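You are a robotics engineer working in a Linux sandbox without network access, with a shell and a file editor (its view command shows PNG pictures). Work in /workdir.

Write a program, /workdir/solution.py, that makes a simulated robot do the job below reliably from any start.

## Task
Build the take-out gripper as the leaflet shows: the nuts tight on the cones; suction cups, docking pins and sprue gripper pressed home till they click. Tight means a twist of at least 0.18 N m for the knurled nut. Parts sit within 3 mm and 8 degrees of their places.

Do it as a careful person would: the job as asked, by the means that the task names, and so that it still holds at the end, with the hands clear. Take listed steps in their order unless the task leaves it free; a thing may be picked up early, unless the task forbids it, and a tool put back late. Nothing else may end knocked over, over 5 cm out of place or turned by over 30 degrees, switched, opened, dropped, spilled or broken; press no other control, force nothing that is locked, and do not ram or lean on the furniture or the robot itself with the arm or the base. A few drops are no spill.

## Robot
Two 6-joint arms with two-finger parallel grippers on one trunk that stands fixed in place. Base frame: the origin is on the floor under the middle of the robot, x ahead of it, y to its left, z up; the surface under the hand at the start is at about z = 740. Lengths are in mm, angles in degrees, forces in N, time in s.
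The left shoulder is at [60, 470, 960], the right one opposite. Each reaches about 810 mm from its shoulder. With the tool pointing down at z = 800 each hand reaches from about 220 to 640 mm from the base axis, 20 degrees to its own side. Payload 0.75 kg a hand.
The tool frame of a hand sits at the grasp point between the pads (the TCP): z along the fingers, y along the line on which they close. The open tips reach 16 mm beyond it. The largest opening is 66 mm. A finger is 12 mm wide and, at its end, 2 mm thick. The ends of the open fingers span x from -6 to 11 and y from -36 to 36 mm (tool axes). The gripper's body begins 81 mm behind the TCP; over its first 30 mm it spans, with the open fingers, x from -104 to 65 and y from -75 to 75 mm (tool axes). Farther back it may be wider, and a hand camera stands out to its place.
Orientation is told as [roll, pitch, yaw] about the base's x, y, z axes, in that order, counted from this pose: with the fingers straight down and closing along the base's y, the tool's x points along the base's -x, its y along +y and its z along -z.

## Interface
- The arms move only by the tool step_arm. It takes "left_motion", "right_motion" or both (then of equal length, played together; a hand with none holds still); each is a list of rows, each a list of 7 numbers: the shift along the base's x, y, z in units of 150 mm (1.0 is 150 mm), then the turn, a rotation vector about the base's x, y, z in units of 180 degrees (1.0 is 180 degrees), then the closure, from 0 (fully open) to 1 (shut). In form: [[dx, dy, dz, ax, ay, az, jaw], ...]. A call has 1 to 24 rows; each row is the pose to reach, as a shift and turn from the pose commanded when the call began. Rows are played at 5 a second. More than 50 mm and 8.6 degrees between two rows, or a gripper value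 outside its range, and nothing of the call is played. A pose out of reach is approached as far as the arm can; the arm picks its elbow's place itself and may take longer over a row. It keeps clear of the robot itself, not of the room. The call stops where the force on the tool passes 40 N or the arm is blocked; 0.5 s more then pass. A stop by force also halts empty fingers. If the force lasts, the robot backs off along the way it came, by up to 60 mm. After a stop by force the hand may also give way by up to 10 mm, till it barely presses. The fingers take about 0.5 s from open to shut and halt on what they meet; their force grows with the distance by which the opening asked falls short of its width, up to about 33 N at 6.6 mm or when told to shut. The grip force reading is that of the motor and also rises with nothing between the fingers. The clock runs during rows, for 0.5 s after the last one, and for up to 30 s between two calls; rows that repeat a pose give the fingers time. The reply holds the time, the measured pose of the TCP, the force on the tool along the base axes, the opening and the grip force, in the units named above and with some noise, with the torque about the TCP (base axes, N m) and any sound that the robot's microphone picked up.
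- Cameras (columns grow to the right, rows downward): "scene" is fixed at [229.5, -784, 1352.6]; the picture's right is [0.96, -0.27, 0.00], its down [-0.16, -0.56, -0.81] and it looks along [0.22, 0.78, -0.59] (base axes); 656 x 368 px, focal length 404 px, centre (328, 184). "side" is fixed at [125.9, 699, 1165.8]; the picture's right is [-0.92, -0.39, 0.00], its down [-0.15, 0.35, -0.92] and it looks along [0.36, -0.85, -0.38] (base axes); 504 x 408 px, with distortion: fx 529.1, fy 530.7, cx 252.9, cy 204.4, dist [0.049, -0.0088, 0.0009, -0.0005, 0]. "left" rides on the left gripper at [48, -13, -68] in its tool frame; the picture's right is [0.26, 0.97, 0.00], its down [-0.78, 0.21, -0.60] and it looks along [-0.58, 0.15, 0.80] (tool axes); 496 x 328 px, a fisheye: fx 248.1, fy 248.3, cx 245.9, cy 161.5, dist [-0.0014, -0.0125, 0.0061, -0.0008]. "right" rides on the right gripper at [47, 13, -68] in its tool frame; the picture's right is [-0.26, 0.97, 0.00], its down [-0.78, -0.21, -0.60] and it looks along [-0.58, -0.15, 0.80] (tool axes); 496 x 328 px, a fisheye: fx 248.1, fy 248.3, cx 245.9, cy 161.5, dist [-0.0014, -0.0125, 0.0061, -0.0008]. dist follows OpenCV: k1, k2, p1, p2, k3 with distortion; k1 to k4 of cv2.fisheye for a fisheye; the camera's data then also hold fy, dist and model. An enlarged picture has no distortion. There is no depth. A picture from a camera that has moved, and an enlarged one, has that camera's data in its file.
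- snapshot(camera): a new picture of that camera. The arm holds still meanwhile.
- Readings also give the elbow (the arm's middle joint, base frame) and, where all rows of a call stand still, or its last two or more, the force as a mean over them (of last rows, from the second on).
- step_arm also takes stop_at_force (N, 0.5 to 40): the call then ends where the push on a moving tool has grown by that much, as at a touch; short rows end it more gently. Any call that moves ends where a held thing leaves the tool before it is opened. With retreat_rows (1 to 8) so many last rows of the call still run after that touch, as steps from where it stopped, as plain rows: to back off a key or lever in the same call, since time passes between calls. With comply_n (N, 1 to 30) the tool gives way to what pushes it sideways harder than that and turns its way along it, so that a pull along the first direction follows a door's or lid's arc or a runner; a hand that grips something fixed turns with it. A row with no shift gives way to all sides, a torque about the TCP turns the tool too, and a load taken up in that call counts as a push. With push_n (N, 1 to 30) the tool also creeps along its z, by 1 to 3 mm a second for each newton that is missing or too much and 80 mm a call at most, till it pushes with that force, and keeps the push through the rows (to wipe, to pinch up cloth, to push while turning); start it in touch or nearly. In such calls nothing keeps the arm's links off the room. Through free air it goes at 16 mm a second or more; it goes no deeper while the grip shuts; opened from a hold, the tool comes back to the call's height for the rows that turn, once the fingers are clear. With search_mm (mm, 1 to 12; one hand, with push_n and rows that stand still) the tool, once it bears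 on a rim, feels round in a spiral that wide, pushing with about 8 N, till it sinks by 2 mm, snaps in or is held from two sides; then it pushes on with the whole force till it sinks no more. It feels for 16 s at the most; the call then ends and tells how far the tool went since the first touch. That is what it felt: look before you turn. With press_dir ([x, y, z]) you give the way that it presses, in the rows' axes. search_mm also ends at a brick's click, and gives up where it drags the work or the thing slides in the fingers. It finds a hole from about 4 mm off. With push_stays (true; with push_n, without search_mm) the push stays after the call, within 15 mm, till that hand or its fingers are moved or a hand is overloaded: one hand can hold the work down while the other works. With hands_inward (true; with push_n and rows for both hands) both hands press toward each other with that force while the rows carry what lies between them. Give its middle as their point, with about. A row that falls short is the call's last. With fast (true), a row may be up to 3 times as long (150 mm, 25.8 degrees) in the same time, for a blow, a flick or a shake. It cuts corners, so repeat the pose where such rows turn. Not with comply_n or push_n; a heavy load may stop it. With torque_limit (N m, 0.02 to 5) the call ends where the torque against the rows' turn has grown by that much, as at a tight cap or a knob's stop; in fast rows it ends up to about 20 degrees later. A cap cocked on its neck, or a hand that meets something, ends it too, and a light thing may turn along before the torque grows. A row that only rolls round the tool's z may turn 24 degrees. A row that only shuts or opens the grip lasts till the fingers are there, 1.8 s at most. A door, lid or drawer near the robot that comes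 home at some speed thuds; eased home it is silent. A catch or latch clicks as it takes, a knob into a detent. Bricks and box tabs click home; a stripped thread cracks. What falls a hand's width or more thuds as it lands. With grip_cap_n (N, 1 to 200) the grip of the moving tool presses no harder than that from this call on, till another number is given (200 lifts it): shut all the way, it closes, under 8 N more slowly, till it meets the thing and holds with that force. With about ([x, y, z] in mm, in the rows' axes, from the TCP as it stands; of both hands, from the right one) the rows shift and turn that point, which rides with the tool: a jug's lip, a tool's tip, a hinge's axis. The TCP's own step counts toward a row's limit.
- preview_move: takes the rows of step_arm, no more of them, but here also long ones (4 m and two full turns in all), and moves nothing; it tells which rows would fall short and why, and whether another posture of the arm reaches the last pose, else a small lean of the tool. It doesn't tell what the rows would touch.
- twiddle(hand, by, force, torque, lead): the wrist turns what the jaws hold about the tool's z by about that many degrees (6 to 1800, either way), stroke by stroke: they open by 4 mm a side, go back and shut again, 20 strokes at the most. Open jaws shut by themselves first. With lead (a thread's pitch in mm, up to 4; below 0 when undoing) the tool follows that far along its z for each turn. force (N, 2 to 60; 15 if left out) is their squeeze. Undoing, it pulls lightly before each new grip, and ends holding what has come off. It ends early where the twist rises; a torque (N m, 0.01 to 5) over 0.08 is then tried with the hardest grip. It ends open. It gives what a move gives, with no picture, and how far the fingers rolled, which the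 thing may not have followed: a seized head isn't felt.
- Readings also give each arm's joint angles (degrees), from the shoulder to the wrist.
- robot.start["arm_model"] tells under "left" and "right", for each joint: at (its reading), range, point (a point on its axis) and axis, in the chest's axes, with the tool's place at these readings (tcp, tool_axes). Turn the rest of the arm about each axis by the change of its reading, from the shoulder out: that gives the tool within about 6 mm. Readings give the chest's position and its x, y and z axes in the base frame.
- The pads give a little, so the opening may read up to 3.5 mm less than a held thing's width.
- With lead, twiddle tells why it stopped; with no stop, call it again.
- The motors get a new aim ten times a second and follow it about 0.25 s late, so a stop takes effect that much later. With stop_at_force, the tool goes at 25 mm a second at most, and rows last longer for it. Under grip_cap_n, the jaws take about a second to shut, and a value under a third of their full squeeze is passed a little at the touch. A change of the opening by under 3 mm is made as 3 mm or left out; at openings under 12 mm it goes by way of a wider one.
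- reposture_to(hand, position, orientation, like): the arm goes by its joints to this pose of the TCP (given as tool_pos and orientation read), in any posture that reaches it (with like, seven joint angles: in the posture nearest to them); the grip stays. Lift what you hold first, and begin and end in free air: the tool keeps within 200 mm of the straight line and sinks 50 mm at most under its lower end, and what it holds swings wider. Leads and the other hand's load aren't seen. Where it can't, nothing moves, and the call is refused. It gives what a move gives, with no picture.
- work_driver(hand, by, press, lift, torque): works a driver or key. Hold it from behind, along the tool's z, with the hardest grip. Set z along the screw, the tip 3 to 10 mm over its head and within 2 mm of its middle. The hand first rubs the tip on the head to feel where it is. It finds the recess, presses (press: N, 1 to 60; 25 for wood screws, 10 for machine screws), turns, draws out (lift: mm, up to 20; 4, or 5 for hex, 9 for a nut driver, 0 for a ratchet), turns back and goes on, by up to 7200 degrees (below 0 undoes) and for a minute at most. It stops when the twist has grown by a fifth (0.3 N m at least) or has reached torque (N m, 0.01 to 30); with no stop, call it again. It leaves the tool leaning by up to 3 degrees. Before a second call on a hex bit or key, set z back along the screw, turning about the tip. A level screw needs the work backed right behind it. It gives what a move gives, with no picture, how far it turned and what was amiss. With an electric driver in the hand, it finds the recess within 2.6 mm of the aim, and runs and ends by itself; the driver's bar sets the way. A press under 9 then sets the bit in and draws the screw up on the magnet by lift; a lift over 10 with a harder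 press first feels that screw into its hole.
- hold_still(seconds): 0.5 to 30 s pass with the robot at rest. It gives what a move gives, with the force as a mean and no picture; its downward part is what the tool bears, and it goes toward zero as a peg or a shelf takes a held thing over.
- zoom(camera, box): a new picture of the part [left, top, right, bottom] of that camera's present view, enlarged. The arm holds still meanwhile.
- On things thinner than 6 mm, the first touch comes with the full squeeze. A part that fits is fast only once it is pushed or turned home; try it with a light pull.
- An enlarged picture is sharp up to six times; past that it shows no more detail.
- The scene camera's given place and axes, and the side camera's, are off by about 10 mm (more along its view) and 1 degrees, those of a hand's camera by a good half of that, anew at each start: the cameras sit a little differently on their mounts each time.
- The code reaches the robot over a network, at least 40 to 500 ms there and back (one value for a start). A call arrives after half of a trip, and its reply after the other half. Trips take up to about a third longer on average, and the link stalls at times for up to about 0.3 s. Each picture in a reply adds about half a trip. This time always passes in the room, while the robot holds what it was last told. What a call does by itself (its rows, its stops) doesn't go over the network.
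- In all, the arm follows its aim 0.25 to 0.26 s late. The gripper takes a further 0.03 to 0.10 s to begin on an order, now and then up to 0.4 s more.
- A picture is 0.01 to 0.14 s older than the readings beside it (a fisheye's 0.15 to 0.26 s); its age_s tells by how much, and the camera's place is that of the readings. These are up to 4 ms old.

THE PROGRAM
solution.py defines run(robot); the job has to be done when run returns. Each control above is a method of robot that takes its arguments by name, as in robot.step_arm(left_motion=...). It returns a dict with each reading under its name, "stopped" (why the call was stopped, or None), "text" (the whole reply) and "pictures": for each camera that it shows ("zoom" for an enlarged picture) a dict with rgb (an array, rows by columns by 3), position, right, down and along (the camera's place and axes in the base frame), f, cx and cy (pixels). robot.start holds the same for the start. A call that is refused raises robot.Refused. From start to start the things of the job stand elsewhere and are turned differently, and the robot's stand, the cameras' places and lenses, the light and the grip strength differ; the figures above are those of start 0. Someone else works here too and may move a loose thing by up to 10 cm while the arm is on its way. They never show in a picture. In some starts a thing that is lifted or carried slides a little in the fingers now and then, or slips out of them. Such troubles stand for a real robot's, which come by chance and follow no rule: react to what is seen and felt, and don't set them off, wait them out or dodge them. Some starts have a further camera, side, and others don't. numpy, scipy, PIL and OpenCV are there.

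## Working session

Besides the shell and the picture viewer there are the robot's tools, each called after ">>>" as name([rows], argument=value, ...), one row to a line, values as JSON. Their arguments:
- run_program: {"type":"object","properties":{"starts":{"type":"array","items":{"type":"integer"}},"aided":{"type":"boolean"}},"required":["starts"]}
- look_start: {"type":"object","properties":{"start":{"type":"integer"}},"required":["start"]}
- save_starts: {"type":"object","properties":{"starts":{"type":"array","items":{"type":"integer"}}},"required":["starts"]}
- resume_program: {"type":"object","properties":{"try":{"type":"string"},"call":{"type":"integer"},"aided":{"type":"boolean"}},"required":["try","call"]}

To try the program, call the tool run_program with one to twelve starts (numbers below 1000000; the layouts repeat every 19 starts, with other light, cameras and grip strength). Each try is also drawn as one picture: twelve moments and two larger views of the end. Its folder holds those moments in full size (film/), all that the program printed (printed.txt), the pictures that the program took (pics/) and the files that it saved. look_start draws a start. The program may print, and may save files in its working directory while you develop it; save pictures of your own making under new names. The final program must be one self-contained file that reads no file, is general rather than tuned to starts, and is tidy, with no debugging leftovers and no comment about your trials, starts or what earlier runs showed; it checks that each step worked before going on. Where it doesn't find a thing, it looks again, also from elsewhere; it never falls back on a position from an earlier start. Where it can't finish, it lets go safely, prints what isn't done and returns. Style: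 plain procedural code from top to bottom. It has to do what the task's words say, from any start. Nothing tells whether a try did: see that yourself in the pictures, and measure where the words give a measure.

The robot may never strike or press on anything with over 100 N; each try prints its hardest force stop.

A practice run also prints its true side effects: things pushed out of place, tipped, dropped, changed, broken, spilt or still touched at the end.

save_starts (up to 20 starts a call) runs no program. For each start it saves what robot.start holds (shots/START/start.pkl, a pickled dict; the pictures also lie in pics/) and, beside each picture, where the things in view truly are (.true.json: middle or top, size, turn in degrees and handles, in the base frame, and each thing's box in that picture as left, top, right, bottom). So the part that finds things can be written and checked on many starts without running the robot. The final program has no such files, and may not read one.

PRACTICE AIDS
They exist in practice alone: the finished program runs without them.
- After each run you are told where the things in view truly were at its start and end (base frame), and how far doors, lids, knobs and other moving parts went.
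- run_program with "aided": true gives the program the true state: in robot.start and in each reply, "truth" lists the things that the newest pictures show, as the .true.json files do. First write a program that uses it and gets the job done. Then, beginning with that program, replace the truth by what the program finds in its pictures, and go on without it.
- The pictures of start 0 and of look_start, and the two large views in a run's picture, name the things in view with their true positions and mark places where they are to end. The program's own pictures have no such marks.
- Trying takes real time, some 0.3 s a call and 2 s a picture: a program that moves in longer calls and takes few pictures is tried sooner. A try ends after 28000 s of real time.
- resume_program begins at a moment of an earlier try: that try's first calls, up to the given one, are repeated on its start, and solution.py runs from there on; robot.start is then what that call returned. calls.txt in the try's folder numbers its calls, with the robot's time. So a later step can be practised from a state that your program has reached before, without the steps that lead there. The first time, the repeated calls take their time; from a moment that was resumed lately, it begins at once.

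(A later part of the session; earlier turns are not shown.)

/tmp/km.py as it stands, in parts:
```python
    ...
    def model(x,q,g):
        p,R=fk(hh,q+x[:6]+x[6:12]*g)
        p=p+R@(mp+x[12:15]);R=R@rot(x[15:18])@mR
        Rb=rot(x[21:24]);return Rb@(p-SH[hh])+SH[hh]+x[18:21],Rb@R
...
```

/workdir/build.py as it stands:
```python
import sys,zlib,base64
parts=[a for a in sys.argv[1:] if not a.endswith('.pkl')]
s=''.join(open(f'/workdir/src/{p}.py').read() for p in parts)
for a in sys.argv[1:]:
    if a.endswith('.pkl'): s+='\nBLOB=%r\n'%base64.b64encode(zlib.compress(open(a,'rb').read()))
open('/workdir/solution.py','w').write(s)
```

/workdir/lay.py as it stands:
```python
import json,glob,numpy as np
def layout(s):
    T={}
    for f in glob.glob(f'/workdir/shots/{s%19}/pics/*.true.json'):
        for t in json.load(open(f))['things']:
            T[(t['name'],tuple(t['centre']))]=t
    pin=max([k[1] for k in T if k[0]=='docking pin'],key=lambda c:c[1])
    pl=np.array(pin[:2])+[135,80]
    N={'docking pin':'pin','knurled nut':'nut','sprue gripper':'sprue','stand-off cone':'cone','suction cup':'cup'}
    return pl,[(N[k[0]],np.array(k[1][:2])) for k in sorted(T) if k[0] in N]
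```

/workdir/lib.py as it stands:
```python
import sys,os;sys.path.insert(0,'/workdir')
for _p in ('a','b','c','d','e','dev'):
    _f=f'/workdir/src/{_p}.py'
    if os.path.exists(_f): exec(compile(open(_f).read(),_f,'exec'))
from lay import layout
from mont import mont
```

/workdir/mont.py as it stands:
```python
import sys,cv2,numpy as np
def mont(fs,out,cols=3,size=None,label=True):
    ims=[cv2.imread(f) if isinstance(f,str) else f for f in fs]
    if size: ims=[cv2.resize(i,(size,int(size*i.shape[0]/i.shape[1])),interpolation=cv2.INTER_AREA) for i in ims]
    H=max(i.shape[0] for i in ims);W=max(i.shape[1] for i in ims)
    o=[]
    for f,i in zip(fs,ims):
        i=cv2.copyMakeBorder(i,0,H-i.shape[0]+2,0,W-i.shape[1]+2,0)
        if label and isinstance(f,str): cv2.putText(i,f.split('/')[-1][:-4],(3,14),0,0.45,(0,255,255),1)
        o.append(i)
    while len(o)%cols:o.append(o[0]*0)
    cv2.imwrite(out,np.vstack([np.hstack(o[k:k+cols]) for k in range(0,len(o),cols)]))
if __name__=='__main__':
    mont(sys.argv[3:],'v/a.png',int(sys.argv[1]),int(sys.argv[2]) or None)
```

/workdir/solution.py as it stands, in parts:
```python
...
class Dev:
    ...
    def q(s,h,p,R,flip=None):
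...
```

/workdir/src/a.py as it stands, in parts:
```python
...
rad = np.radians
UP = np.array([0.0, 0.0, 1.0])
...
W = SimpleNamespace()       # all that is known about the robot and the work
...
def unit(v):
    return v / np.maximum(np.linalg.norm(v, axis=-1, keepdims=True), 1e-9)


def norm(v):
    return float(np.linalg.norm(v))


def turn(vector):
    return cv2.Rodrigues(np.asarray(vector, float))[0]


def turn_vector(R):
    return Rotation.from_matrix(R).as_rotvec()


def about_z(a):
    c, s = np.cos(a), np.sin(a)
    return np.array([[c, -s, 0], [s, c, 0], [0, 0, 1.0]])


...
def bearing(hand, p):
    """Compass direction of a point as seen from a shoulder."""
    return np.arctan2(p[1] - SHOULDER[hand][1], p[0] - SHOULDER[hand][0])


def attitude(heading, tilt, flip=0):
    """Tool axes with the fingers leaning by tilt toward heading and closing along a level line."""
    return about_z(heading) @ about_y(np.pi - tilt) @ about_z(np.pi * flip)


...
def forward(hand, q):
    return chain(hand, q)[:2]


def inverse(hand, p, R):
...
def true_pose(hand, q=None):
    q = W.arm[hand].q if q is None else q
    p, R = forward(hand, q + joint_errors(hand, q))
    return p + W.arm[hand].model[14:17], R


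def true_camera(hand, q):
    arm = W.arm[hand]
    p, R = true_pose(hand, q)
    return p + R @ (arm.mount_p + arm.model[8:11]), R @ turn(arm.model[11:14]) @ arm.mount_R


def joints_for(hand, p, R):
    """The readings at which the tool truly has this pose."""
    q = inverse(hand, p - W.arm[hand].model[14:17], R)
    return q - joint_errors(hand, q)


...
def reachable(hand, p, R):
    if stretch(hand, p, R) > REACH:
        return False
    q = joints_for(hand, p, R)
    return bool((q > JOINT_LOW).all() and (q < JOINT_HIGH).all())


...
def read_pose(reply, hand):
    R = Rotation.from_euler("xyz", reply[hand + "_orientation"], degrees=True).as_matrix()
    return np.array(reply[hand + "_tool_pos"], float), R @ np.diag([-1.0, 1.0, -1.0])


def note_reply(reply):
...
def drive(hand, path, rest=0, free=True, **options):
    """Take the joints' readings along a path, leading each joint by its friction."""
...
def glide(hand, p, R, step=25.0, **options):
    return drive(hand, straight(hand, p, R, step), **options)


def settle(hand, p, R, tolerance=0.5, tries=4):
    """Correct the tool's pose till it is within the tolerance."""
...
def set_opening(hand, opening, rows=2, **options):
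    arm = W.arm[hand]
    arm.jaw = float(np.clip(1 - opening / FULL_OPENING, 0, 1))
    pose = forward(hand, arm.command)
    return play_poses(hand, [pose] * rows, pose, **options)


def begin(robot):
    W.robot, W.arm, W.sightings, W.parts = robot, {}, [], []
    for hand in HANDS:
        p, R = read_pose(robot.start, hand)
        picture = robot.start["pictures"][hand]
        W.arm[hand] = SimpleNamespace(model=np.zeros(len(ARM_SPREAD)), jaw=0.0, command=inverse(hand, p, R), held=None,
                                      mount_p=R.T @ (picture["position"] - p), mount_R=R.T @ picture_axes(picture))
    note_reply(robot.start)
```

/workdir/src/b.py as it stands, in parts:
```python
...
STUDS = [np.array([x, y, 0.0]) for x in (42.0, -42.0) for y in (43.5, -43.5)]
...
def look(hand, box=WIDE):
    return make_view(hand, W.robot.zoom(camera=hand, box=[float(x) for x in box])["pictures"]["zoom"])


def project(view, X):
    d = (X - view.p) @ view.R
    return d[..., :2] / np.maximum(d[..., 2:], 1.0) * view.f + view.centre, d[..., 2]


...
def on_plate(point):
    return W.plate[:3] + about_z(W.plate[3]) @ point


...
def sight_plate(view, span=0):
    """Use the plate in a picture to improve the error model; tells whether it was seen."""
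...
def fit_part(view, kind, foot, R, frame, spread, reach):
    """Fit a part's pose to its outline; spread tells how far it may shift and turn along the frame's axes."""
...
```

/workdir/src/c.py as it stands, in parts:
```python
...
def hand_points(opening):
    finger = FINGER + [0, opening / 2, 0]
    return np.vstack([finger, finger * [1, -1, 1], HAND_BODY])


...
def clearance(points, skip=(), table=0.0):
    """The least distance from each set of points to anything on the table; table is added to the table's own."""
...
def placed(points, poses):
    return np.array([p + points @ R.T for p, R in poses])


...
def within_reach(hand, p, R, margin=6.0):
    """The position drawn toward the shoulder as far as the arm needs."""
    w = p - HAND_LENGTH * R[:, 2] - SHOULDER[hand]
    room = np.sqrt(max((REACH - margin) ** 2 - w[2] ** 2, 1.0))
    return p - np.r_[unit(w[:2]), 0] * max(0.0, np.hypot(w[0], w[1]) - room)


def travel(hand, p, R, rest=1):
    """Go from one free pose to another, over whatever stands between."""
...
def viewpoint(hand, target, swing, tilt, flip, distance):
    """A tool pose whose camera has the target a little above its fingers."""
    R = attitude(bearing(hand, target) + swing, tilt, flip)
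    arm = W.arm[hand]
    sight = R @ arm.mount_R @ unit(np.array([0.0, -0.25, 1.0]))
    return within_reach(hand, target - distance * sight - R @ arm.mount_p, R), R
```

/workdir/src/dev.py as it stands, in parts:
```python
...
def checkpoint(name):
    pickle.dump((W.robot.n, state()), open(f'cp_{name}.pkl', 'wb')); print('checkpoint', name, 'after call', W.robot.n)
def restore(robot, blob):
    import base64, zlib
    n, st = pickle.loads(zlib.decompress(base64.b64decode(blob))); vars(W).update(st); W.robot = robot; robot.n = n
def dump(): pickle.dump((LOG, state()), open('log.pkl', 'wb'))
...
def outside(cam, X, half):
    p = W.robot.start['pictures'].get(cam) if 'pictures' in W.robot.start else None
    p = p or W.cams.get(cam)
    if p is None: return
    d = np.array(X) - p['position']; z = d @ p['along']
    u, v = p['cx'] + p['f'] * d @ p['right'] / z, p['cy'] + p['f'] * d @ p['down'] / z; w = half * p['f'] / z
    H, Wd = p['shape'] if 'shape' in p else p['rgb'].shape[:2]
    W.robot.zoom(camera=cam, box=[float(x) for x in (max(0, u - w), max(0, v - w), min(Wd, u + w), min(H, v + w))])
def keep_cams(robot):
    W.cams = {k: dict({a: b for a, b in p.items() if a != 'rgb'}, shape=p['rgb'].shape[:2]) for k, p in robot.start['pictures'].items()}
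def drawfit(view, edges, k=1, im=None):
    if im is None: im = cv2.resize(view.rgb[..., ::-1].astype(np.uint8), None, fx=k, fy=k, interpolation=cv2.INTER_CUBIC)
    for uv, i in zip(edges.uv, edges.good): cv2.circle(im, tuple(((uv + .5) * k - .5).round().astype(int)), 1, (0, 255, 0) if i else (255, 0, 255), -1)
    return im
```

```bash
cd /workdir; python3 - <<'E'
s=open('/workdir/src/b.py').read()
s=s.replace('''def project(view, X):''','''def look_at(hand, point, radius):
    """An enlarged picture of the space round a point."""
    p, R = true_camera(hand, W.arm[hand].q)
    d, lens = (point - p) @ R, W.arm[hand].lens
    middle = lens.centre + lens.f * np.arctan2(norm(d[:2]), d[2]) * unit(d[:2])
    half = min(lens.f * np.arctan2(radius, norm(d)), 150)
    middle = np.clip(middle, half, lens.size - half)
    return look(hand, (*(middle - half), *(middle + half)))


def project(view, X):''')
open('/workdir/src/b.py','w').write(s)
s=open('/workdir/src/a.py').read()
s=s.replace('''        W.arm[hand] = SimpleNamespace(model''','''        lens = SimpleNamespace(f=picture["f"], centre=np.array([picture["cx"], picture["cy"]]),
                               size=np.array(picture["rgb"].shape[1::-1]))
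        W.arm[hand] = SimpleNamespace(lens=lens, model''')
open('/workdir/src/a.py','w').write(s)
E
cat > src/xlib.py <<'E'
from traceback import print_exc
GRIP = {'cone': None, 'nut': None, 'cup': 15., 'sprue': 33., 'pin': 48.}
def x_setup(robot, pl, P):
    begin(robot); keep_cams(robot); W.plate = np.array([pl[0], pl[1], 790, 0.]); W.leaflet = np.array([pl[0] + 160, pl[1], 0.])
    P = P + [('pin', np.array(pl) + [-135, -80.]), ('pin', np.array(pl) + [-135, -140.])]
    W.parts = [SimpleNamespace(kind=k, foot=np.r_[xy, 747. if k == 'pin' else 740.]) for k, xy in P]
def x_calibrate(h):
    use(h); sg = 1 if h == 'right' else -1
    for i, (sw, tilt, flip, d) in enumerate([(0, 5, 0, 230), (50, 15, 0, 190), (-50, 25, 0, 190), (0, 35, 0, 170), (45, 30, 1, 200)]):
        p, R = viewpoint(h, W.plate[:3], rad(sg * sw), rad(tilt), flip, d)
        while clearance(placed(hand_points(66), [(p, R)]))[0] < 25: p = within_reach(h, p + [0, 0, 10], R)
        if not reachable(h, p, R): print('unreachable view', h, i); continue
        W.tag = 'cal'; travel(h, p, R, rest=2); v = look(h); ok = sight_plate(v, 70 if i < 3 else 0)
        print(h, i, ok, ok and (int(v.fitted.edges.good.sum()), len(v.fitted.edges.good)), W.plate, np.degrees(W.arm[h].model[:6]), W.arm[h].model[8:11], W.arm[h].model[14:], W.sightings[-1].miss[:3])
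def near(kind, xy): return min((p for p in W.parts if p.kind == kind), key=lambda p: norm(p.foot[:2] - xy))
def grip_pose(part, heading, tilt, flip):
    R = attitude(heading, tilt, flip); hc = GRIP[part.kind] or 2.5 + 5.5 * np.sin(tilt) + 5 * np.cos(tilt)
    return part.foot + hc * UP - (11 if part.kind in ('cone', 'nut', 'cup') else 6) * R[:, 2], R
def x_pick(h, part, swing=0, tilt=0, flip=0, cap=None):
    arm = W.arm[h]; heading = bearing(h, part.foot) + rad(swing); r, H = BULK[part.kind]
    p, R = grip_pose(part, heading, rad(tilt), flip); up = max(part.foot[2] + H + 12 + 16 - p[2], 25)
    arm.jaw = 1 - (2 * r + 14) / 66
    W.tag = 'hover'; travel(h, p + up * UP, R, rest=2); say('hover', h, p + up * UP)
    v = look_at(h, part.foot + H / 2 * UP, 50); f = fit_part(v, part.kind, part.foot, np.eye(3), np.eye(3), [10, 10, .3, 1e-4, 1e-4, 1e-4], 9)
    print('   fit', f and (f.foot - part.foot, round(f.share, 2))); part.foot = f.foot
    p, R = grip_pose(part, heading, rad(tilt), flip)
    print('   clear', clearance(placed(hand_points(arm.gap), [(p, R)]), [part], 10))
    glide(h, p + (up - 8) * UP, R); say('over', h, p + (up - 8) * UP)
    glide(h, p + 4 * UP, R, step=8); say('down', h, p + 4 * UP); settle(h, p, R, .7, 3); say('settled', h, p)
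    set_opening(h, 0, 3, **({'grip_cap_n': cap} if cap else {})); say('shut', h, p)
    p1, R1 = true_pose(h); arm.held = part; arm.held_R = R1.T; arm.held_foot = R1.T @ (part.foot - p1); arm.held_foot[1] = 0; arm.tilt, arm.flip = rad(tilt), flip
    glide(h, within_reach(h, p1 + 45 * UP, R), R, step=10, rest=2); say('lifted', h); x_inhand(h)
def x_inhand(h, update=True):
    arm = W.arm[h]; p, R = true_pose(h); H = BULK[arm.held.kind][1]
    v = look_at(h, p + R @ (arm.held_foot + arm.held_R[:, 2] * H / 2), H / 2 + 18); p, R = true_pose(h, v.q)
    f = fit_part(v, arm.held.kind, p + R @ arm.held_foot, R @ arm.held_R, R, [2, 1, 2, rad(1), rad(3), rad(1)], 3)
    if f:
        print('   inhand', arm.held_foot, '->', R.T @ (f.foot - p), 'axis', np.degrees(arm.held_R[:2, 2]), '->', np.degrees((R.T @ f.R)[:2, 2]), 'share', round(f.share, 2), f.spread[:3], np.degrees(f.spread[3:]))
        cv2.imwrite(f'fit_{W.robot.n:04d}.png', drawfit(v, f.edges))
        if update: arm.held_foot, arm.held_R = R.T @ (f.foot - p), R.T @ f.R
def put_pose(h, foot, heading):
    arm = W.arm[h]; R = attitude(heading, arm.tilt, arm.flip); R = turn(np.cross(R @ arm.held_R[:, 2], UP)) @ R
    return foot - R @ arm.held_foot, R
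def x_over(h, point, height, swing=0):
    heading = bearing(h, on_plate(point)) + rad(swing)
    p, R = put_pose(h, on_plate(point + (height + 22) * UP), heading); W.tag = 'to plate'; travel(h, p, R, rest=2)
    v = look(h); ok = sight_plate(v); print('   plate', ok, ok and int(v.fitted.edges.good.sum()), W.sightings[-1].miss[:3])
    p, R = put_pose(h, on_plate(point + (height + 4) * UP), heading); glide(h, p, R, step=6); say('above', h, p)
    p, R = put_pose(h, on_plate(point + height * UP), heading); settle(h, p, R, .4); say('settled', h, p)
    return heading
def x_down(h, point, height, heading, **kw):
    p, R = put_pose(h, on_plate(point + height * UP), heading); glide(h, p, R, step=4, free=False, **kw); say(f'down {height}', h, p)
def foot_now(h):
    p, R = true_pose(h); return about_z(-W.plate[3]) @ (p + R @ W.arm[h].held_foot - W.plate[:3])
def x_release(h, lift=50):
    arm = W.arm[h]; p, R = true_pose(h); arm.held.foot = p + R @ arm.held_foot
    set_opening(h, 2 * BULK[arm.held.kind][0] + 12); say('open', h, p); arm.held = None
    p, R = true_pose(h); glide(h, within_reach(h, p + lift * UP, R), R, step=10, rest=2); say('up', h)
def raw(h, rows, **kw):
    r = W.robot.step_arm(**{h + '_motion': [[float(x) for x in row] + [W.arm[h].jaw] for row in rows]}, **kw); note_reply(r); W.arm[h].command = W.arm[h].q.copy(); return r
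def shot(point, half=45):
    outside('side' if 'side' in W.cams else 'scene', on_plate(point), half)
E
cat > src/x1.py <<'E'
def run(robot):
    robot = Spy(robot)
    P = [('nut', (204, -36)), ('nut', (430, 172)), ('nut', (458, 42)), ('nut', (470, -8)), ('sprue', (207, 20)), ('cone', (263, 133)), ('cone', (277, 316)), ('cone', (283, 205)), ('cone', (375, 267)), ('cup', (236, -360)), ('cup', (352, -261)), ('cup', (397, -183)), ('cup', (473, -114))]
    try:
        x_setup(robot, (355, -10), P)
        x_calibrate('right'); x_calibrate('left'); checkpoint('cal')
        h = 'left'; S = STUDS[2]
        x_pick(h, near('cone', (283, 205)))
        hd = x_over(h, S, 60); x_inhand(h, False); shot(S + 50 * UP)
        for z in (50, 36, 15, 0): x_down(h, S, z, hd)
        x_release(h); shot(S + 30 * UP); checkpoint('cone')
        x_pick(h, near('nut', (430, 172)))
        hd = x_over(h, S, 60); x_inhand(h, False); checkpoint('nutover')
        for z in (50, 42, 38, 34): x_down(h, S, z, hd); print(foot_now(h))
        shot(S + 40 * UP); x_inhand(h, False); checkpoint('nuton')
        for k in range(3):
            W.tag = 'twiddle'; note_reply(robot.twiddle(hand=h, by=720, force=15, torque=0.25, lead=1.5)); say('twiddled', h); print(foot_now(h), W.reply['text'][-400:].split('chest axes')[-1])
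            shot(S + 40 * UP)
    except Exception: print_exc(file=sys.stdout)
    finally: dump()
E
python3 build.py a b c dev xlib x1; python3 -c "import solution"
```

```text
(no output)
```

>>> run_program(starts=[10])

```text
start 10: the program ran to its end; ended at 297 s after 75 calls; force stops 0; side effects: none; picture: runs/006_start10/film.png
truly, at the start (base frame, mm): stand-off cone middle [277.0, 316.0, 751.0], turned -45.0 degrees; stand-off cone middle [283.0, 205.0, 751.0], turned -106.0 degrees; stand-off cone middle [375.0, 267.0, 751.0], turned -99.0 degrees; stand-off cone middle [263.0, 133.0, 751.0], turned 142.0 degrees; knurled nut middle [430.0, 172.0, 747.0], turned 158.0 degrees; suction cup middle [397.0, -183.0, 753.0], turned -32.0 degrees; knurled nut middle [470.0, -8.0, 747.0], turned -168.0 degrees; suction cup middle [236.0, -360.0, 753.0], turned 75.0 degrees; knurled nut middle [204.0, -36.0, 747.0], turned -51.0 degrees; suction cup middle [352.0, -261.0, 753.0], turned 160.0 degrees; knurled nut middle [458.0, 42.0, 747.0], turned -130.0 degrees; suction cup middle [473.0, -114.0, 753.0], turned -31.0 degrees; docking pin middle [220.0, -90.0, 786.0], turned -90.0 degrees; docking pin middle [220.0, -150.0, 786.0], turned -90.0 degrees; sprue gripper middle [207.0, 20.0, 780.0], turned -160.0 degrees; leaflet middle [639.0, 46.0, 873.0], turned -82.0 degrees
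truly, at the end (base frame, mm): stand-off cone middle [277.0, 316.0, 751.0], turned -45.0 degrees; stand-off cone middle [313.0, 34.0, 801.0], turned -62.0 degrees; stand-off cone middle [375.0, 267.0, 751.0], turned -99.0 degrees; stand-off cone middle [263.0, 133.0, 751.0], turned 142.0 degrees; knurled nut middle [313.0, 33.0, 828.0], turned -10.0 degrees; suction cup middle [397.0, -183.0, 753.0], turned -32.0 degrees; knurled nut middle [470.0, -8.0, 747.0], turned -168.0 degrees; suction cup middle [236.0, -360.0, 753.0], turned 75.0 degrees; knurled nut middle [204.0, -36.0, 747.0], turned -51.0 degrees; suction cup middle [352.0, -261.0, 753.0], turned 160.0 degrees; knurled nut middle [458.0, 42.0, 747.0], turned -130.0 degrees; suction cup middle [473.0, -114.0, 753.0], turned -31.0 degrees; docking pin middle [220.0, -90.0, 786.0], turned -90.0 degrees; docking pin middle [220.0, -150.0, 786.0], turned -90.0 degrees; sprue gripper middle [207.0, 20.0, 780.0], turned -160.0 degrees; leaflet middle [639.0, 46.0, 873.0], turned -82.0 degrees
9] err [0.64 0.11 0.43] F [-3.8  3.5  0.7] T [-0.06, -0.02, 0.08] gap 40.2 0.0 
  53 shut           [437.28 167.   759.25] err [ 1.23 -0.23  0.39] F [-1.78  1.66  2.1 ] T [0.09, 0.07, 0.07] gap 25.9 32.8 
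  54 lifted         [439.12 165.99 805.89] err None F [ 0.02 -0.2  -2.33] T [-0.04, -0.03, -0.06] gap 25.9 32.5 
   inhand [ 1.02  0.   18.89] -> [ 0.66 -0.46 18.39] axis [0.24 0.27] -> [0.05 0.32] share 0.5 [0.1  0.04 0.11] [0.42 0.93 1.  ]
   plate True 151 [-0.02  0.29 -0.32]
  58 above          [322.4   30.08 871.11] err [ 3.52  2.32 -1.26] F [-0.2 -0.1  0.5] T [0.08, -0.05, 0.0] gap 25.9 33.0 
  62 settled        [319.75  27.06 869.33] err [ 0.88 -0.69  0.96] F [ 0.1 -0.4 -3. ] T [-0.03, -0.01, 0.06] gap 25.9 32.8 
   inhand [ 0.66 -0.46 18.39] -> [ 0.7  -0.49 18.42] axis [0.05 0.32] -> [0.22 0.46] share 0.58 [0.08 0.03 0.09] [0.32 0.83 1.  ]
checkpoint nutover after call 63
  64 down 50        [318.43  29.76 856.71] err [-0.45  2.01 -1.66] F [ 1.2 -0.7  1.9] T [0.07, 0.01, -0.03] gap 25.9 32.9 
[-42.44  45.57  48.34]
  65 down 42        [319.76  26.23 851.86] err [ 0.89 -1.53  1.49] F [-0.2  2.3  1.2] T [0.12, 0.01, -0.06] gap 25.9 32.7 
[-41.05  41.77  43.48]
  66 down 38        [318.23  28.71 847.12] err [-0.64  0.95  0.75] F [ 2.5 -2.9  1.6] T [-0.02, 0.03, 0.04] gap 25.9 33.3 
[-42.54  44.45  38.75]
  67 down 34        [319.11  27.98 841.66] err [ 0.24  0.22 -0.71] F [-3.   4.7  0.9] T [0.06, -0.01, 0.0] gap 25.9 33.2 
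[-41.74  43.68  33.28]
   inhand [ 0.66 -0.46 18.39] -> [ 0.45 -0.33 18.79] axis [0.05 0.32] -> [-0.38  0.  ] share 0.55 [0.08 0.03 0.09] [0.3  0.87 1.  ]
checkpoint nuton after call 69
  70 twiddled       [320.19  29.13 812.41] err None F [ 0.54 -2.11  0.06] T [-0.09, -0.03, 0.04] gap 65.8 0.0 
[-38.89  45.16   4.07] : [[1.0, 0.0, 0.0], [0.0, 1.0, 0.0], [0.0, 0.0, 1.0]]
fingers rolled: 211.0
strokes: 4
  72 twiddled       [321.02  28.43 809.94] err None F [ 0.61 -1.91  0.44] T [0.07, 0.03, 0.04] gap 66.1 0.1 
[-37.86  44.09   1.61] : [[1.0, 0.0, 0.0], [0.0, 1.0, 0.0], [0.0, 0.0, 1.0]]
fingers rolled: 187.0
strokes: 4
  74 twiddled       [318.63  28.16 808.62] err None F [-0.4  0.4  1.3] T [-0.15, 0.04, -0.04] gap 66.1 0.1 the force on the tool changed by as much as was asked; the commanded pose is now the measured one
[-40.43  44.05   0.28] : [[1.0, 0.0, 0.0], [0.0, 1.0, 0.0], [0.0, 0.0, 1.0]]
stopped: the force on the tool changed by as much as was asked; the commanded pose is now the measured one
fingers rolled: 0.0
strokes: 0
```

```bash
cd /workdir; head -42 runs/006_start10/printed.txt; tail -8 runs/006_start10/texts.txt | cut -c1-400; ls runs/006_start10 runs/006_start10/pics | tr '\n' ' '
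```

```text
right 0 True (279, 306) [369.6  -14.01 790.12   0.01] [-0.13 -0.2  -0.83 -3.78 -1.73 -0.23] [0.12 0.06 1.08] [-0.    0.   -0.27] [-0.09 -0.02 -0.06]
right 1 True (234, 279) [363.89 -17.99 789.87  -0.02] [ 0.43 -0.34  0.09 -4.02 -1.54  1.76] [ 1.77 -0.45 -1.69] [ 0.   -0.    0.29] [ 0.09 -0.01 -0.02]
right 2 True (267, 297) [366.09 -16.78 790.15  -0.02] [ 0.42  0.32  0.1  -4.   -1.73  1.64] [ 0.55 -1.9  -5.42] [ 0.   -0.   -0.35] [-0.14 -0.2  -0.54]
right 3 True (237, 292) [366.64 -17.72 790.21  -0.02] [ 0.35 -0.25  0.22 -4.05 -1.75  1.43] [ 0.81 -2.28 -4.95] [-0.    0.   -0.47] [-0.27  0.07 -0.15]
right 4 True (265, 296) [367.02 -17.67 790.29  -0.02] [ 0.34 -0.2   0.11 -4.09 -1.69  1.4 ] [ 0.75 -2.45 -5.19] [-0.    0.   -0.65] [-0.23  0.19 -0.01]
left 0 True (264, 292) [360.23 -13.64 790.37  -0.  ] [ 1.93 -0.38 -0.7  -6.28 -1.22 -0.27] [0.23 1.51 0.53] [ 0.27  0.24 -0.18] [0.07 0.05 0.01]
left 1 True (252, 304) [361.17 -14.27 790.26  -0.  ] [ 2.31 -0.55  0.08 -6.96 -1.54  0.39] [-2.79 -0.24 -0.64] [0.29 0.25 0.15] [-0.02  0.03  0.02]
left 2 True (263, 301) [360.73 -14.16 790.12  -0.  ] [ 2.23 -0.66  0.44 -6.95 -1.93  0.31] [-3.08  0.07 -1.28] [0.29 0.43 0.57] [0.1  0.01 0.32]
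left 3 True (237, 307) [360.75 -14.5  789.97  -0.  ] [ 2.19 -0.62  0.28 -6.94 -1.9   0.29] [-3.14  0.07 -1.07] [0.28 0.74 1.07] [ 0.04 -0.02  0.06]
left 4 True (271, 312) [360.07 -15.16 790.11  -0.  ] [ 2.1  -0.31  0.06 -7.   -1.91  0.14] [-3.79 -0.62 -1.85] [0.29 1.66 0.8 ] [ 0.49  0.34 -0.05]
checkpoint cal after call 22
  23 hover          [279.85 206.1  796.5 ] err [-3.15  1.1   6.5 ] F [ 0.46 -0.54  1.03] T [0.09, 0.01, 0.05] gap 47.9 0.0 
   fit (array([ 7.42, -3.93,  0.04]), np.float64(0.36))
   clear [12.54]
  25 over           [291.88 199.17 782.74] err [ 1.46 -1.91  0.7 ] F [-1.9  3.   1.3] T [0.04, 0.05, -0.01] gap 47.9 0.0 
  26 down           [288.82 203.24 761.71] err [-1.6   2.17 -0.82] F [ 1.3 -0.2  1.5] T [0.06, 0.06, -0.02] gap 47.9 0.1 
  29 settled        [290.43 200.72 757.28] err [ 0.01 -0.36 -1.26] F [-1.8  2.9  2. ] T [-0.05, -0.01, -0.02] gap 47.9 0.0 
  30 shut           [290.72 200.27 757.17] err [ 0.31 -0.8  -1.37] F [-1.03  1.9   1.02] T [0.05, 0.05, -0.01] gap 34.6 32.5 
  31 lifted         [291.58 198.43 804.61] err None F [ 0.22 -0.16 -3.29] T [0.0, -0.06, -0.05] gap 34.6 33.0 
   inhand [ 0.73  0.   17.14] -> [ 2.48 -1.02 13.76] axis [0.29 0.05] -> [-2.59  0.56] share 0.5 [0.15 0.06 0.18] [0.37 0.94 1.  ]
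   plate True 172 [-0.3   0.21  0.08]
  35 above          [321.32  27.97 866.06] err [ 1.47  0.93 -1.79] F [-0.7 -0.6  0.6] T [0.06, 0.0, 0.04] gap 34.6 32.8 
  36 settled        [319.77  27.07 863.83] err [-0.08  0.03 -0.02] F [0.6 0.2 1.4] T [0.03, 0.1, -0.04] gap 34.6 32.6 
   inhand [ 2.48 -1.02 13.76] -> [ 1.87 -0.11 14.1 ] axis [-2.59  0.56] -> [-2.83  0.82] share 0.14 [0.16 0.06 0.28] [0.57 2.43 1.  ]
  39 down 50        [319.44  27.34 854.45] err [-0.41  0.29  0.6 ] F [ 0.2 -0.1  0.3] T [0.11, 0.0, 0.01] gap 34.6 33.1 
  40 down 36        [318.34  28.83 838.82] err [-1.51  1.78 -1.03] F [-0.6  0.1  0.9] T [-0.08, 0.02, -0.04] gap 34.6 32.4 
  41 down 15        [318.95  27.51 828.54] err [-0.9   0.47  9.68] F [-6.6  8.4 10.6] T [0.26, 0.17, 0.04] gap 34.3 33.0 
  42 down 0         [318.76  28.75 807.47] err [-1.09  1.7   3.62] F [-0.5 -0.4  8.6] T [0.05, 0.2, -0.02] gap 34.3 33.1 
  43 open           [322.14  30.63 807.71] err [3.38 1.88 0.24] F [-0.05  0.42  8.19] T [0.0, 0.32, -0.08] gap 46.2 0.0 
  44 up             [321.98  30.27 861.3 ] err None F [ 0.52 -0.76 -2.43] T [-0.05, 0.02, -0.06] gap 46.5 0.0 
checkpoint cone after call 45
  46 hover          [428.22 174.08 781.84] err [-1.78  2.08 -1.66] F [ 0.25 -0.62  1.08] T [0.02, 0.04, 0.03] gap 40.2 0.0 
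   fit (array([ 6.04, -4.77,  0.36]), np.float64(0.71))
   clear [12.86]
  48 over           [435.71 165.98 777.3 ] err [-0.33 -1.25  1.44] F [-4.1  2.9  1.4] T [-0.06, 0.02, 0.02] gap 40.2 0.0 
  49 down           [434.69 167.66 761.24] err [-1.36  0.43 -1.62] F [ 1.1 -1.9  2.9] T [0.03, 0.01, -0.11] gap 40.2 0.0 
  52 settled        [436.68 167.34 759.29] err [0.64 0.11 0.43] F [-3.8  3.5  0.7] T [-0.06, -0.02, 0.08] gap 40.2 0.0 
  53 shut           [437.28 167.   759.25] err [ 1.23 -0.23  0.39] F [-1.78  1.66  2.1 ] T [0.09, 0.07, 0.07] gap 25.9 32.8 
  54 lifted         [439.12 165.99 805.89] err None F [ 0.02 -0.2  -2.33] T [-0.04, -0.03, -0.06] gap 25.9 32.5 
   inhand [ 1.02  0.   18.89] -> [ 0.66 -0.46 18.39] axis [0.24 0.27] -> [0.05 0.32] share 0.5 [0.1  0.04 0.11] [0.42 0.93 1.  ]
   plate True 151 [-0.02  0.29 -0.32]
  58 above          [322.4   30.08 871.11] err [ 3.52  2.32 -1.26] F [-0.2 -0.1  0.5] T [0.08, -0.05, 0.0] gap 25.9 33.0 
68 down 34 t=None zoom {'camera': 'side', 'box': [232.84786351194052, 157.60740158012433, 279.448345157946, 204.20788322612978]} stopped=None | 8.80 times; it has an f, cx and cy of its own
69 down 34 t=None zoom {'camera': 'left', 'box': [184.5569905935557, 62.128326210804005, 316.2791761211221, 193.85051173837041]} stopped=None | 3.46 times; it has an f, cx and cy of its own
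70 twiddle t=192.8 twiddle {'hand': 'left', 'by': 720, 'force': 15, 'torque': 0.25, 'lead': 1.5} stopped=None | fingers rolled: 211.0 / strokes: 4
71 twiddled t=None zoom {'camera': 'side', 'box': [232.84786351194052, 157.60740158012433, 279.448345157946, 204.20788322612978]} stopped=None | 8.80 times; it has an f, cx and cy of its own
72 twiddle t=265.4 twiddle {'hand': 'left', 'by': 720, 'force': 15, 'torque': 0.25, 'lead': 1.5} stopped=None | fingers rolled: 187.0 / strokes: 4
73 twiddled t=None zoom {'camera': 'side', 'box': [232.84786351194052, 157.60740158012433, 279.448345157946, 204.20788322612978]} stopped=None | 8.80 times; it has an f, cx and cy of its own
74 twiddle t=296.1 twiddle {'hand': 'left', 'by': 720, 'force': 15, 'torque': 0.25, 'lead': 1.5} stopped=the force on the tool changed by as much as was asked; the commanded pose is now the measured one | stopped: the force on the tool changed by as much as was asked; the commanded pose is now the measured one / fingers rolled: 0.0 / strokes: 0
75 twiddled t=None zoom {'camera': 'side', 'box': [232.84786351194052, 157.60740158012433, 279.448345157946, 204.20788322612978]} stopped=None | 8.80 times; it has an f, cx and cy of its own
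runs/006_start10: calls.txt cp_cal.pkl cp_cone.pkl cp_nuton.pkl cp_nutover.pkl film film.png fit_0032.png fit_0037.png fit_0055.png fit_0063.png fit_0069.png log.pkl pics printed.txt solution.py texts.txt  runs/006_start10/pics: 000_left.json 000_left.png 000_right.json 000_right.png 000_scene.json 000_scene.png 000_side.json 000_side.png 004_zoom.json 004_zoom.png 006_zoom.json 006_zoom.png 009_zoom.json 009_zoom.png 011_zoom.json 011_zoom.png 015_zoom.json 015_zoom.png 019_zoom.json 019_zoom.png 021_zoom.json 021_zoom.png 024_zoom.json 024_zoom.png 026_zoom.json 026_zoom.png 030_zoom.json 030_zoom.png 033_zoom.json 033_zoom.png 043_zoom.json 043_zoom.png 045_zoom.json 045_zoom.png 049_zoom.json 049_zoom.png 050_zoom.json 050_zoom.png 059_zoom.json 059_zoom.png 062_zoom.json 062_zoom.png 071_zoom.json 071_zoom.png 074_zoom.json 074_zoom.png 081_zoom.json 081_zoom.png 087_zoom.json 087_zoom.png 088_zoom.json 088_zoom.png 091_zoom.json 091_zoom.png 094_zoom.json 094_zoom.png 097_zoom.json 097_zoom.png 
```

```bash
cd /workdir; R=runs/006_start10; P=$R/pics; python3 mont.py 4 330 $R/fit_0032.png $R/fit_0037.png $R/fit_0055.png $R/fit_0063.png $R/fit_0069.png $P/050_zoom.png $P/059_zoom.png $P/087_zoom.png $P/091_zoom.png $P/094_zoom.png $P/097_zoom.png $P/033_zoom.png; sed -n 64,80p $R/calls.txt | cut -c1-200
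```

```text
64 125.2 s step_arm
65 126.6 s step_arm
66 128.0 s step_arm
67 129.5 s step_arm
68 130.0 s zoom
69 130.7 s zoom
70 192.8 s twiddle
71 193.3 s zoom
72 265.4 s twiddle
73 265.9 s zoom
74 296.1 s twiddle
75 296.6 s zoom
```

View /workdir/v/a.png

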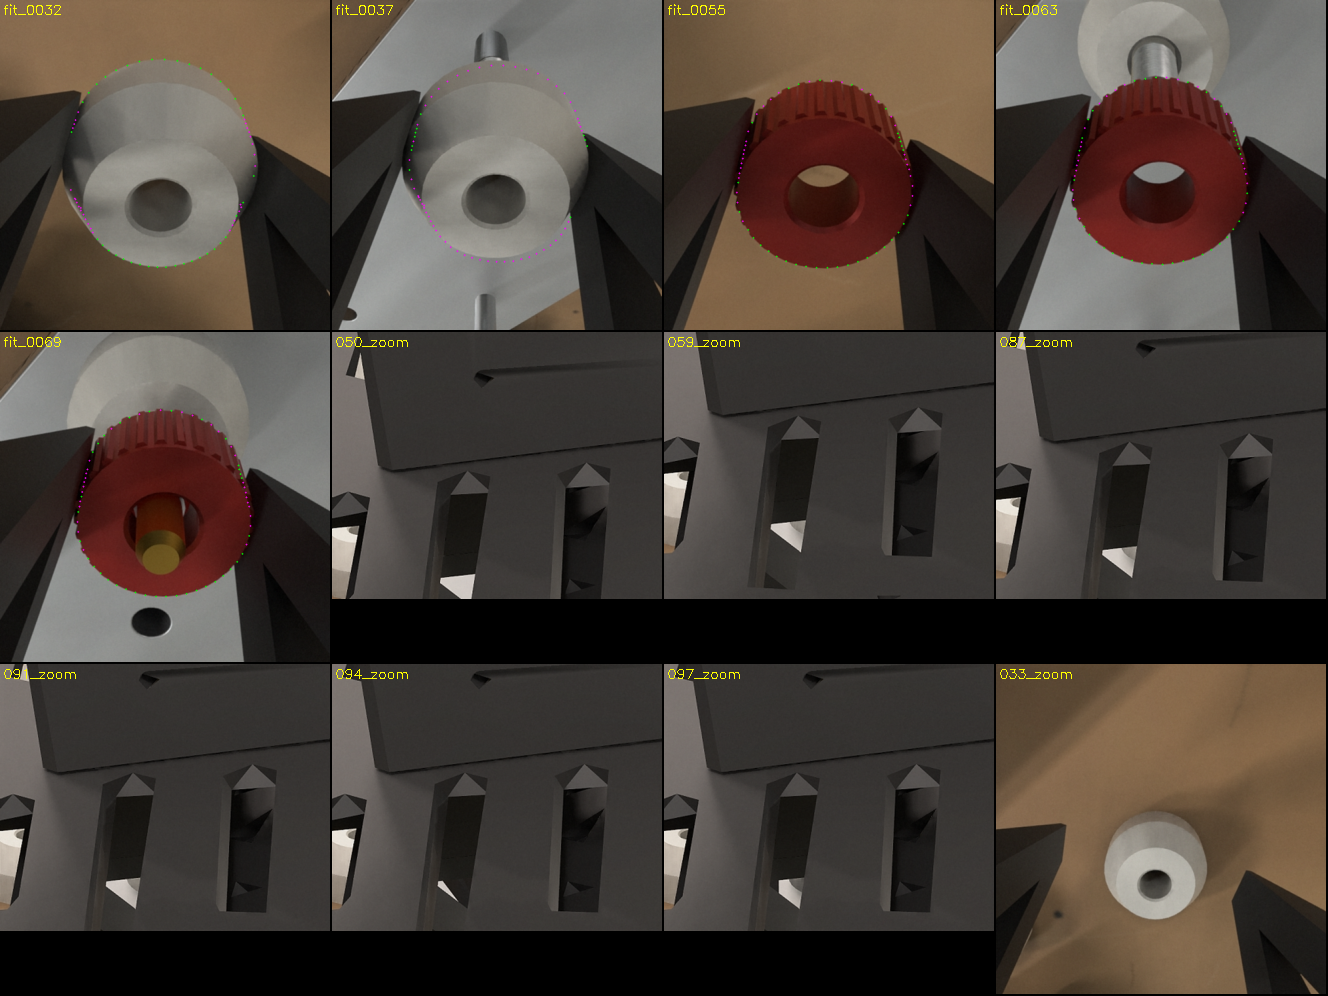

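```bash
cd /workdir; cat > /tmp/t.py <<'E'
exec(open('/workdir/lib.py').read())
L,st=pickle.load(open('/workdir/runs/006_start10/log.pkl','rb'))
r0=pickle.load(open('/workdir/shots/10/start.pkl','rb'))
h='left';p,R=read_pose(r0,h);R=np.diag([-1.,1,-1]);p=p+[0,0,5.];q=inverse(h,*read_pose(r0,h));qc=inverse(h,p,R)
for e in L:
    if e['name']=='step_arm' and h+'_motion' in e['kw']:
        rows=np.array(e['kw'][h+'_motion']);m=rows[-1];p=p+m[:3]*150;R=turn(m[3:6]*np.pi)@R
        q1=inverse(h,*read_pose(e['r'],h));qc1=inverse(h,p,R)
        print(f"{e['n']:3d} {e['tag']:9s} {len(rows):2d}",' | '.join(f'{a:6.2f} {b:6.2f} {c:5.2f}' for a,b,c in np.degrees([qc1-qc,q1-q,qc1-q1]).T[[0,1,2,4]]), np.degrees(qc1-q1)[[3,5]])
        q,qc=q1,qc1
E
python3 /tmp/t.py
```

```text
  1           12  68.65  68.14  0.50 | -40.19 -40.40 -0.56 |  64.12  63.55  0.70 | -35.01 -34.30 -1.25 [-0.18  0.31]
 13 cal       17 -67.31 -66.91  0.10 |  60.64  60.32 -0.25 | -68.65 -67.05 -0.91 |  14.01  13.00 -0.23 [ 0.14 -0.57]
 15 cal        9   8.55   8.46  0.19 |   1.85   1.95 -0.35 |   6.64   5.42  0.31 |  -7.78  -7.23 -0.79 [-0.23  0.32]
 17 cal       17 -24.96 -24.52 -0.25 |  -0.05  -0.26 -0.14 |   2.23   2.41  0.14 |  -2.22  -2.65 -0.36 [ 0.7  -1.17]
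 19 cal       12  15.21  14.90  0.05 | -16.50 -16.83  0.19 |  32.22  32.59 -0.23 | -44.08 -43.88 -0.56 [ 0.92 -1.11]
 21 cal       21  10.95  10.73  0.27 |  15.61  16.08 -0.28 | -34.28 -33.85 -0.66 |  40.88  40.68 -0.36 [-0.55 -0.14]
 23 hover     21  -2.83  -2.28 -0.27 | -14.01 -14.56  0.28 |  46.02  45.38 -0.02 | -17.11 -16.80 -0.67 [ 0.14 -0.1 ]
 25 hover      1  -0.08   0.02 -0.36 |   2.43   2.49  0.21 |  -1.29  -0.58 -0.74 |  -4.84  -4.67 -0.84 [ 0.46 -1.08]
 26 over       3  -0.04  -0.15 -0.26 |   2.90   2.85  0.26 |   1.77   1.07 -0.03 |  -3.31  -3.57 -0.57 [ 0.13 -0.26]
 27 down       2   0.73   0.20  0.27 |   0.80   0.86  0.21 |  -1.69  -1.13 -0.59 |  -0.40  -0.18 -0.79 [-0.19  0.02]
 28 down       2  -0.78  -0.05 -0.46 |  -1.69  -0.61 -0.88 |   1.76   1.08  0.08 |  -0.18  -0.27 -0.70 [ 0.51 -0.97]
 29 down       2  -0.07  -0.08 -0.44 |   2.10   0.90  0.32 |  -1.63  -0.85 -0.69 |   0.68   0.46 -0.47 [ 0.5  -1.13]
 30 settled    3   0.00  -0.06 -0.38 |   0.00   0.04  0.28 |   0.00  -0.05 -0.64 |   0.00  -0.09 -0.38 [ 0.34 -0.94]
 31 shut       7   0.61   0.00  0.22 |  -8.52  -7.34 -0.90 |  -0.48  -0.53 -0.60 |   7.01   7.17 -0.55 [ 0.06 -0.79]
 33 to plate   9 -10.83 -10.56 -0.05 |  17.26  16.55 -0.18 | -45.84 -45.68 -0.76 |  27.99  27.80 -0.36 [ 0.18 -0.4 ]
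 35 to plate   2   0.97   0.67  0.26 |   0.27   0.50 -0.41 |   2.55   1.36  0.43 |  -3.10  -2.63 -0.83 [0.01 0.18]
 36 above      2  -1.02  -0.51 -0.25 |   0.11   0.22 -0.52 |   0.26   0.05  0.64 |  -0.44  -0.18 -1.10 [ 0.23 -0.52]
 39 settled    3   0.80   0.22  0.33 |   0.61   0.45 -0.35 |   0.94   1.12  0.46 |  -1.72  -1.85 -0.97 [-0.09 -0.49]
 40 down 50    4  -0.65  -0.11 -0.21 |   1.08   0.91 -0.18 |   0.93   1.59 -0.20 |  -2.01  -2.52 -0.46 [ 0.26 -0.46]
 41 down 36    6   0.65  -0.04  0.48 |   1.81   1.23  0.40 |  -0.05  -0.11 -0.14 |  -2.92  -1.02 -2.36 [ 0.18 -0.38]
 42 down 15    7  -0.00   0.06  0.42 |   1.34   1.57  0.17 |   1.81   1.57  0.10 |  -1.99  -3.45 -0.90 [ 0.18 -0.23]
 43 down 0     2   0.00   0.47 -0.05 |   0.00  -0.03  0.20 |   0.00  -0.00  0.10 |   0.00  -0.01 -0.89 [ 0.3  -0.56]
 44 open       8  -0.01  -0.04 -0.02 |  -6.63  -4.71 -1.72 |  -3.14  -2.58 -0.47 |   7.23   7.15 -0.81 [ 0.32 -0.45]
 46 hover     11  20.75  20.69  0.04 |   4.03   2.51 -0.20 |  13.33  12.64  0.22 | -12.08 -12.12 -0.78 [ 0.06 -0.06]
 48 hover      1  -0.81  -0.45 -0.32 |   2.39   2.19  0.00 |  -4.38  -3.25 -0.91 |   1.50   0.99 -0.27 [ 0.25 -0.21]
 49 over       2   0.91   0.31  0.28 |   1.59   1.61 -0.02 |   1.37   0.60 -0.13 |  -2.26  -2.14 -0.39 [-0.03 -0.66]
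 50 down       2  -0.67  -0.17 -0.22 |   0.57   0.69 -0.14 |  -1.68  -1.15 -0.66 |  -0.02   0.23 -0.64 [ 0.25 -0.63]
 51 down       2   0.78   0.21  0.35 |  -1.75  -0.39 -1.50 |   1.78   1.18 -0.06 |  -0.16  -0.33 -0.48 [ 0.06 -0.44]
 52 down       2  -0.71  -0.16 -0.20 |   1.81   0.52 -0.21 |  -1.63  -1.20 -0.49 |   0.70   1.03 -0.81 [0.19 0.23]
 53 settled    3   0.00   0.04 -0.24 |   0.00  -0.03 -0.18 |   0.00   0.08 -0.57 |   0.00  -0.31 -0.50 [ 0.27 -0.43]
 54 shut       7   0.76   0.34  0.18 |  -6.59  -5.18 -1.58 |  -0.56  -0.63 -0.50 |   5.05   5.20 -0.65 [ 0.21 -0.74]
 56 to plate   9 -21.65 -21.70  0.23 |   0.18  -1.08 -0.32 | -15.00 -15.01 -0.49 |  16.82  16.89 -0.71 [ 0.14 -0.35]
 58 to plate   3   1.17   1.14  0.27 |   0.60   0.62 -0.35 |   3.03   2.10  0.44 |  -3.42  -3.20 -0.94 [-0.06 -0.27]
 59 above      2  -1.26  -0.86 -0.13 |   0.30   0.24 -0.28 |   0.03   0.39  0.08 |  -0.20  -0.46 -0.68 [ 0.07 -0.27]
 60 above      2   0.89   0.43  0.33 |   0.10   0.05 -0.23 |  -1.21  -0.52 -0.61 |   0.89   0.60 -0.40 [-0.12 -0.26]
 61 above      2  -0.84  -0.16 -0.35 |  -0.03   0.10 -0.36 |   1.32   0.25  0.47 |  -0.95  -0.49 -0.86 [ 0.43 -0.39]
 62 above      2  -0.03  -0.11 -0.27 |  -1.48   0.04 -1.88 |  -1.42  -0.53 -0.43 |   0.79   0.39 -0.47 [ 0.13 -0.34]
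 64 settled    3   0.73   0.11  0.36 |   2.08   0.43 -0.24 |   2.47   1.76  0.28 |  -2.33  -2.00 -0.81 [-0.28 -0.29]
 65 down 50    2  -0.65   0.03 -0.33 |   0.60   0.55 -0.18 |  -0.60  -0.01 -0.31 |  -1.17  -1.35 -0.63 [ 0.   -0.35]
 66 down 42    2   0.00  -0.18 -0.15 |   0.27   0.13 -0.05 |   1.45   0.73  0.40 |   0.00  -0.37 -0.25 [ 0.14 -0.26]
 67 down 38    2   0.65   0.15  0.35 |   0.34   0.65 -0.36 |  -0.92  -0.08 -0.43 |  -1.14  -0.57 -0.82 [-0.17 -0.27]
```

```bash
cd /workdir; cat > /tmp/t.py <<'E'
exec(open('/workdir/lib.py').read())
np.set_printoptions(precision=3)
L,st=pickle.load(open('/workdir/runs/006_start10/log.pkl','rb'))
h='right'
E=[e for e in L if e['n']>14 and 'right_joint angles' in e['r']]
for k in ('tool_pos','orientation','joint angles','elbow','contact_force','ft_torque'):
    x=np.array([e['r'][h+'_'+k] for e in E]);print(k,x.mean(0),x.std(0),x[:5].mean(0)-x[-5:].mean(0))
print(np.degrees(np.array([inverse(h,*read_pose(e['r'],h)) for e in E])).std(0))
print([ (e['n'],list(e['r'].keys())) for e in L if e['name']=='zoom'][0])
Z=[e for e in L if e['name']=='zoom' and e['kw']['camera']=='left']
for e in Z: print(e['n'],e['r']['pictures']['zoom']['position'],e['r']['pictures']['zoom']['along'],e['r']['pictures']['zoom'].get('age_s'))
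L=pickle.load(open(f'/workdir/runs/005_start0/log.pkl','rb'))
# joint readings against pose readings
h='right';D=[]
for e in L:
    if e['tag'] in('fric','big') and e['h']==h:
        q=np.radians(e['r'][h+'_joint angles'])[[0,1,3,4,5,6]];p,R=forward(h,q);p2,R2=read_pose(e['r'],h);D.append(np.r_[p-p2,np.degrees(turn_vector(R@R2.T))])
print(np.mean(D,0),np.std(D,0))
E
python3 /tmp/t.py
```

```text
tool_pos [ 291.333 -485.564  969.655] [0.339 0.167 0.254] [ 0.92  0.48 -0.32]
orientation [ 4.633 -6.405 -6.662] [0.047 0.072 0.049] [ 0.1   0.18 -0.08]
joint angles [ -7.967 -25.838   0.    132.979   5.205  66.702  -3.407] [0.052 0.1   0.    0.064 0.021 0.015 0.04 ] [ 0.12  0.32  0.   -0.18  0.04  0.02  0.14]
elbow [ -16.445 -459.024 1256.067] [0.642 0.248 0.06 ] [ 1.66 -0.5   0.02]
contact_force [ 0.681  0.093 -0.052] [0.852 0.478 0.468] [1.94 0.42 0.  ]
ft_torque [ 0.012  0.006 -0.016] [0.02  0.025 0.021] [ 0.024  0.042 -0.034]
[0.03  0.103 0.075 0.047 0.035 0.066]
(3, ['stopped', 'text', '0.94 times; it has an f, cx and cy of its own', 'pictures'])
14 [291.7  58.3 983. ] [ 0.46  -0.454 -0.763] 0.161
16 [378.1 106.3 935. ] [-0.133 -0.707 -0.694] 0.18
18 [215.5 -15.6 924.7] [ 0.924  0.015 -0.383] 0.164
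20 [266.2 100.8 908.9] [ 0.556 -0.748 -0.362] 0.173
22 [370.7  -3.5 970. ] [-0.077  0.287 -0.955] 0.166
24 [243.4 239.4 864.9] [ 0.43  -0.329 -0.841] 0.173
32 [250.9 231.3 870.1] [ 0.483 -0.341 -0.807] 0.173
34 [279.3  65.1 940. ] [ 0.482 -0.399 -0.78 ] 0.183
37 [280.2  66.  926. ] [ 0.48  -0.411 -0.774] 0.182
47 [379.6 196.4 846.5] [ 0.547 -0.221 -0.807] 0.166
55 [390.4 188.4 870.6] [ 0.554 -0.219 -0.804] 0.176
57 [279.2  62.4 952.5] [ 0.47  -0.371 -0.801] 0.169
63 [281.6  63.2 934.7] [ 0.469 -0.379 -0.798] 0.167
69 [281.6  64.7 906.4] [ 0.462 -0.384 -0.799] 0.176
[ 0.231  0.216 -0.194 -0.032  0.011  0.041] [0.239 0.282 0.332 0.049 0.054 0.057]
```

```bash
cd /workdir; cat >> src/xlib.py <<'E'
def truth_near(kind, point):
    T = [t for t in (W.robot.truth or []) if kind in t['name']]
    if not T: return None
    t = min(T, key=lambda t: norm(np.array(t['centre'][:2]) - point[:2])); return t['centre'], t['yaw'], t['tilt']
def x_spin(h, centre, angle, dz=0, step=8, **kw):
    p, R = true_pose(h); n = int(abs(angle) / step) + 1; path = []
    for k in range(1, n + 1):
        T = about_z(rad(angle) * k / n); path.append(joints_for(h, centre + T @ (p - centre) + dz * k / n * UP, T @ R))
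    return drive(h, path, free=False, **kw)
E
cat > src/x2.py <<'E'
def run(robot):
    robot = Spy(robot)
    try:
        restore(robot, BLOB); h = 'left'; S = STUDS[2]; C = on_plate(S); arm = W.arm[h]; hd = bearing(h, C)
        for z in (31, 28, 25): x_down(h, S, z, hd); print(foot_now(h))
        x_inhand(h, False); print(truth_near('nut', C))
        x_spin(h, C, -120); say('turned', h); print(foot_now(h)); x_inhand(h, False); print(truth_near('nut', C))
        for k in range(9):
            set_opening(h, 36); say('open', h)
            v = look_at(h, C + 35 * UP, 32); p, R = true_pose(h)
            f = fit_part(v, 'nut', np.r_[C[:2], (p + R @ arm.held_foot)[2]], np.eye(3), np.eye(3), [1, 1, 4, 1e-4, 1e-4, 1e-4], 4)
            print('   nut at', f.foot - C, round(f.share, 2), truth_near('nut', C))
            foot = np.r_[C[:2], f.foot[2]]
            path = [joints_for(h, *put_pose(h, foot, hd + rad(a))) for a in np.linspace(-120, 120, 31)]
            drive(h, path); say('back', h, put_pose(h, foot, hd + rad(120))[0])
            set_opening(h, 0, 3); say('shut', h)
            x_spin(h, C, -240, dz=-1, torque_limit=0.3); say('turned', h); print(foot_now(h), np.degrees(arm.q[5]))
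            if W.reply['stopped']: checkpoint('tight'); break
    except Exception: print_exc(file=sys.stdout)
    finally: dump()
E
python3 build.py a b c dev xlib x2 runs/006_start10/cp_nuton.pkl; python3 -c "import solution"
```

```text
(no output)
```

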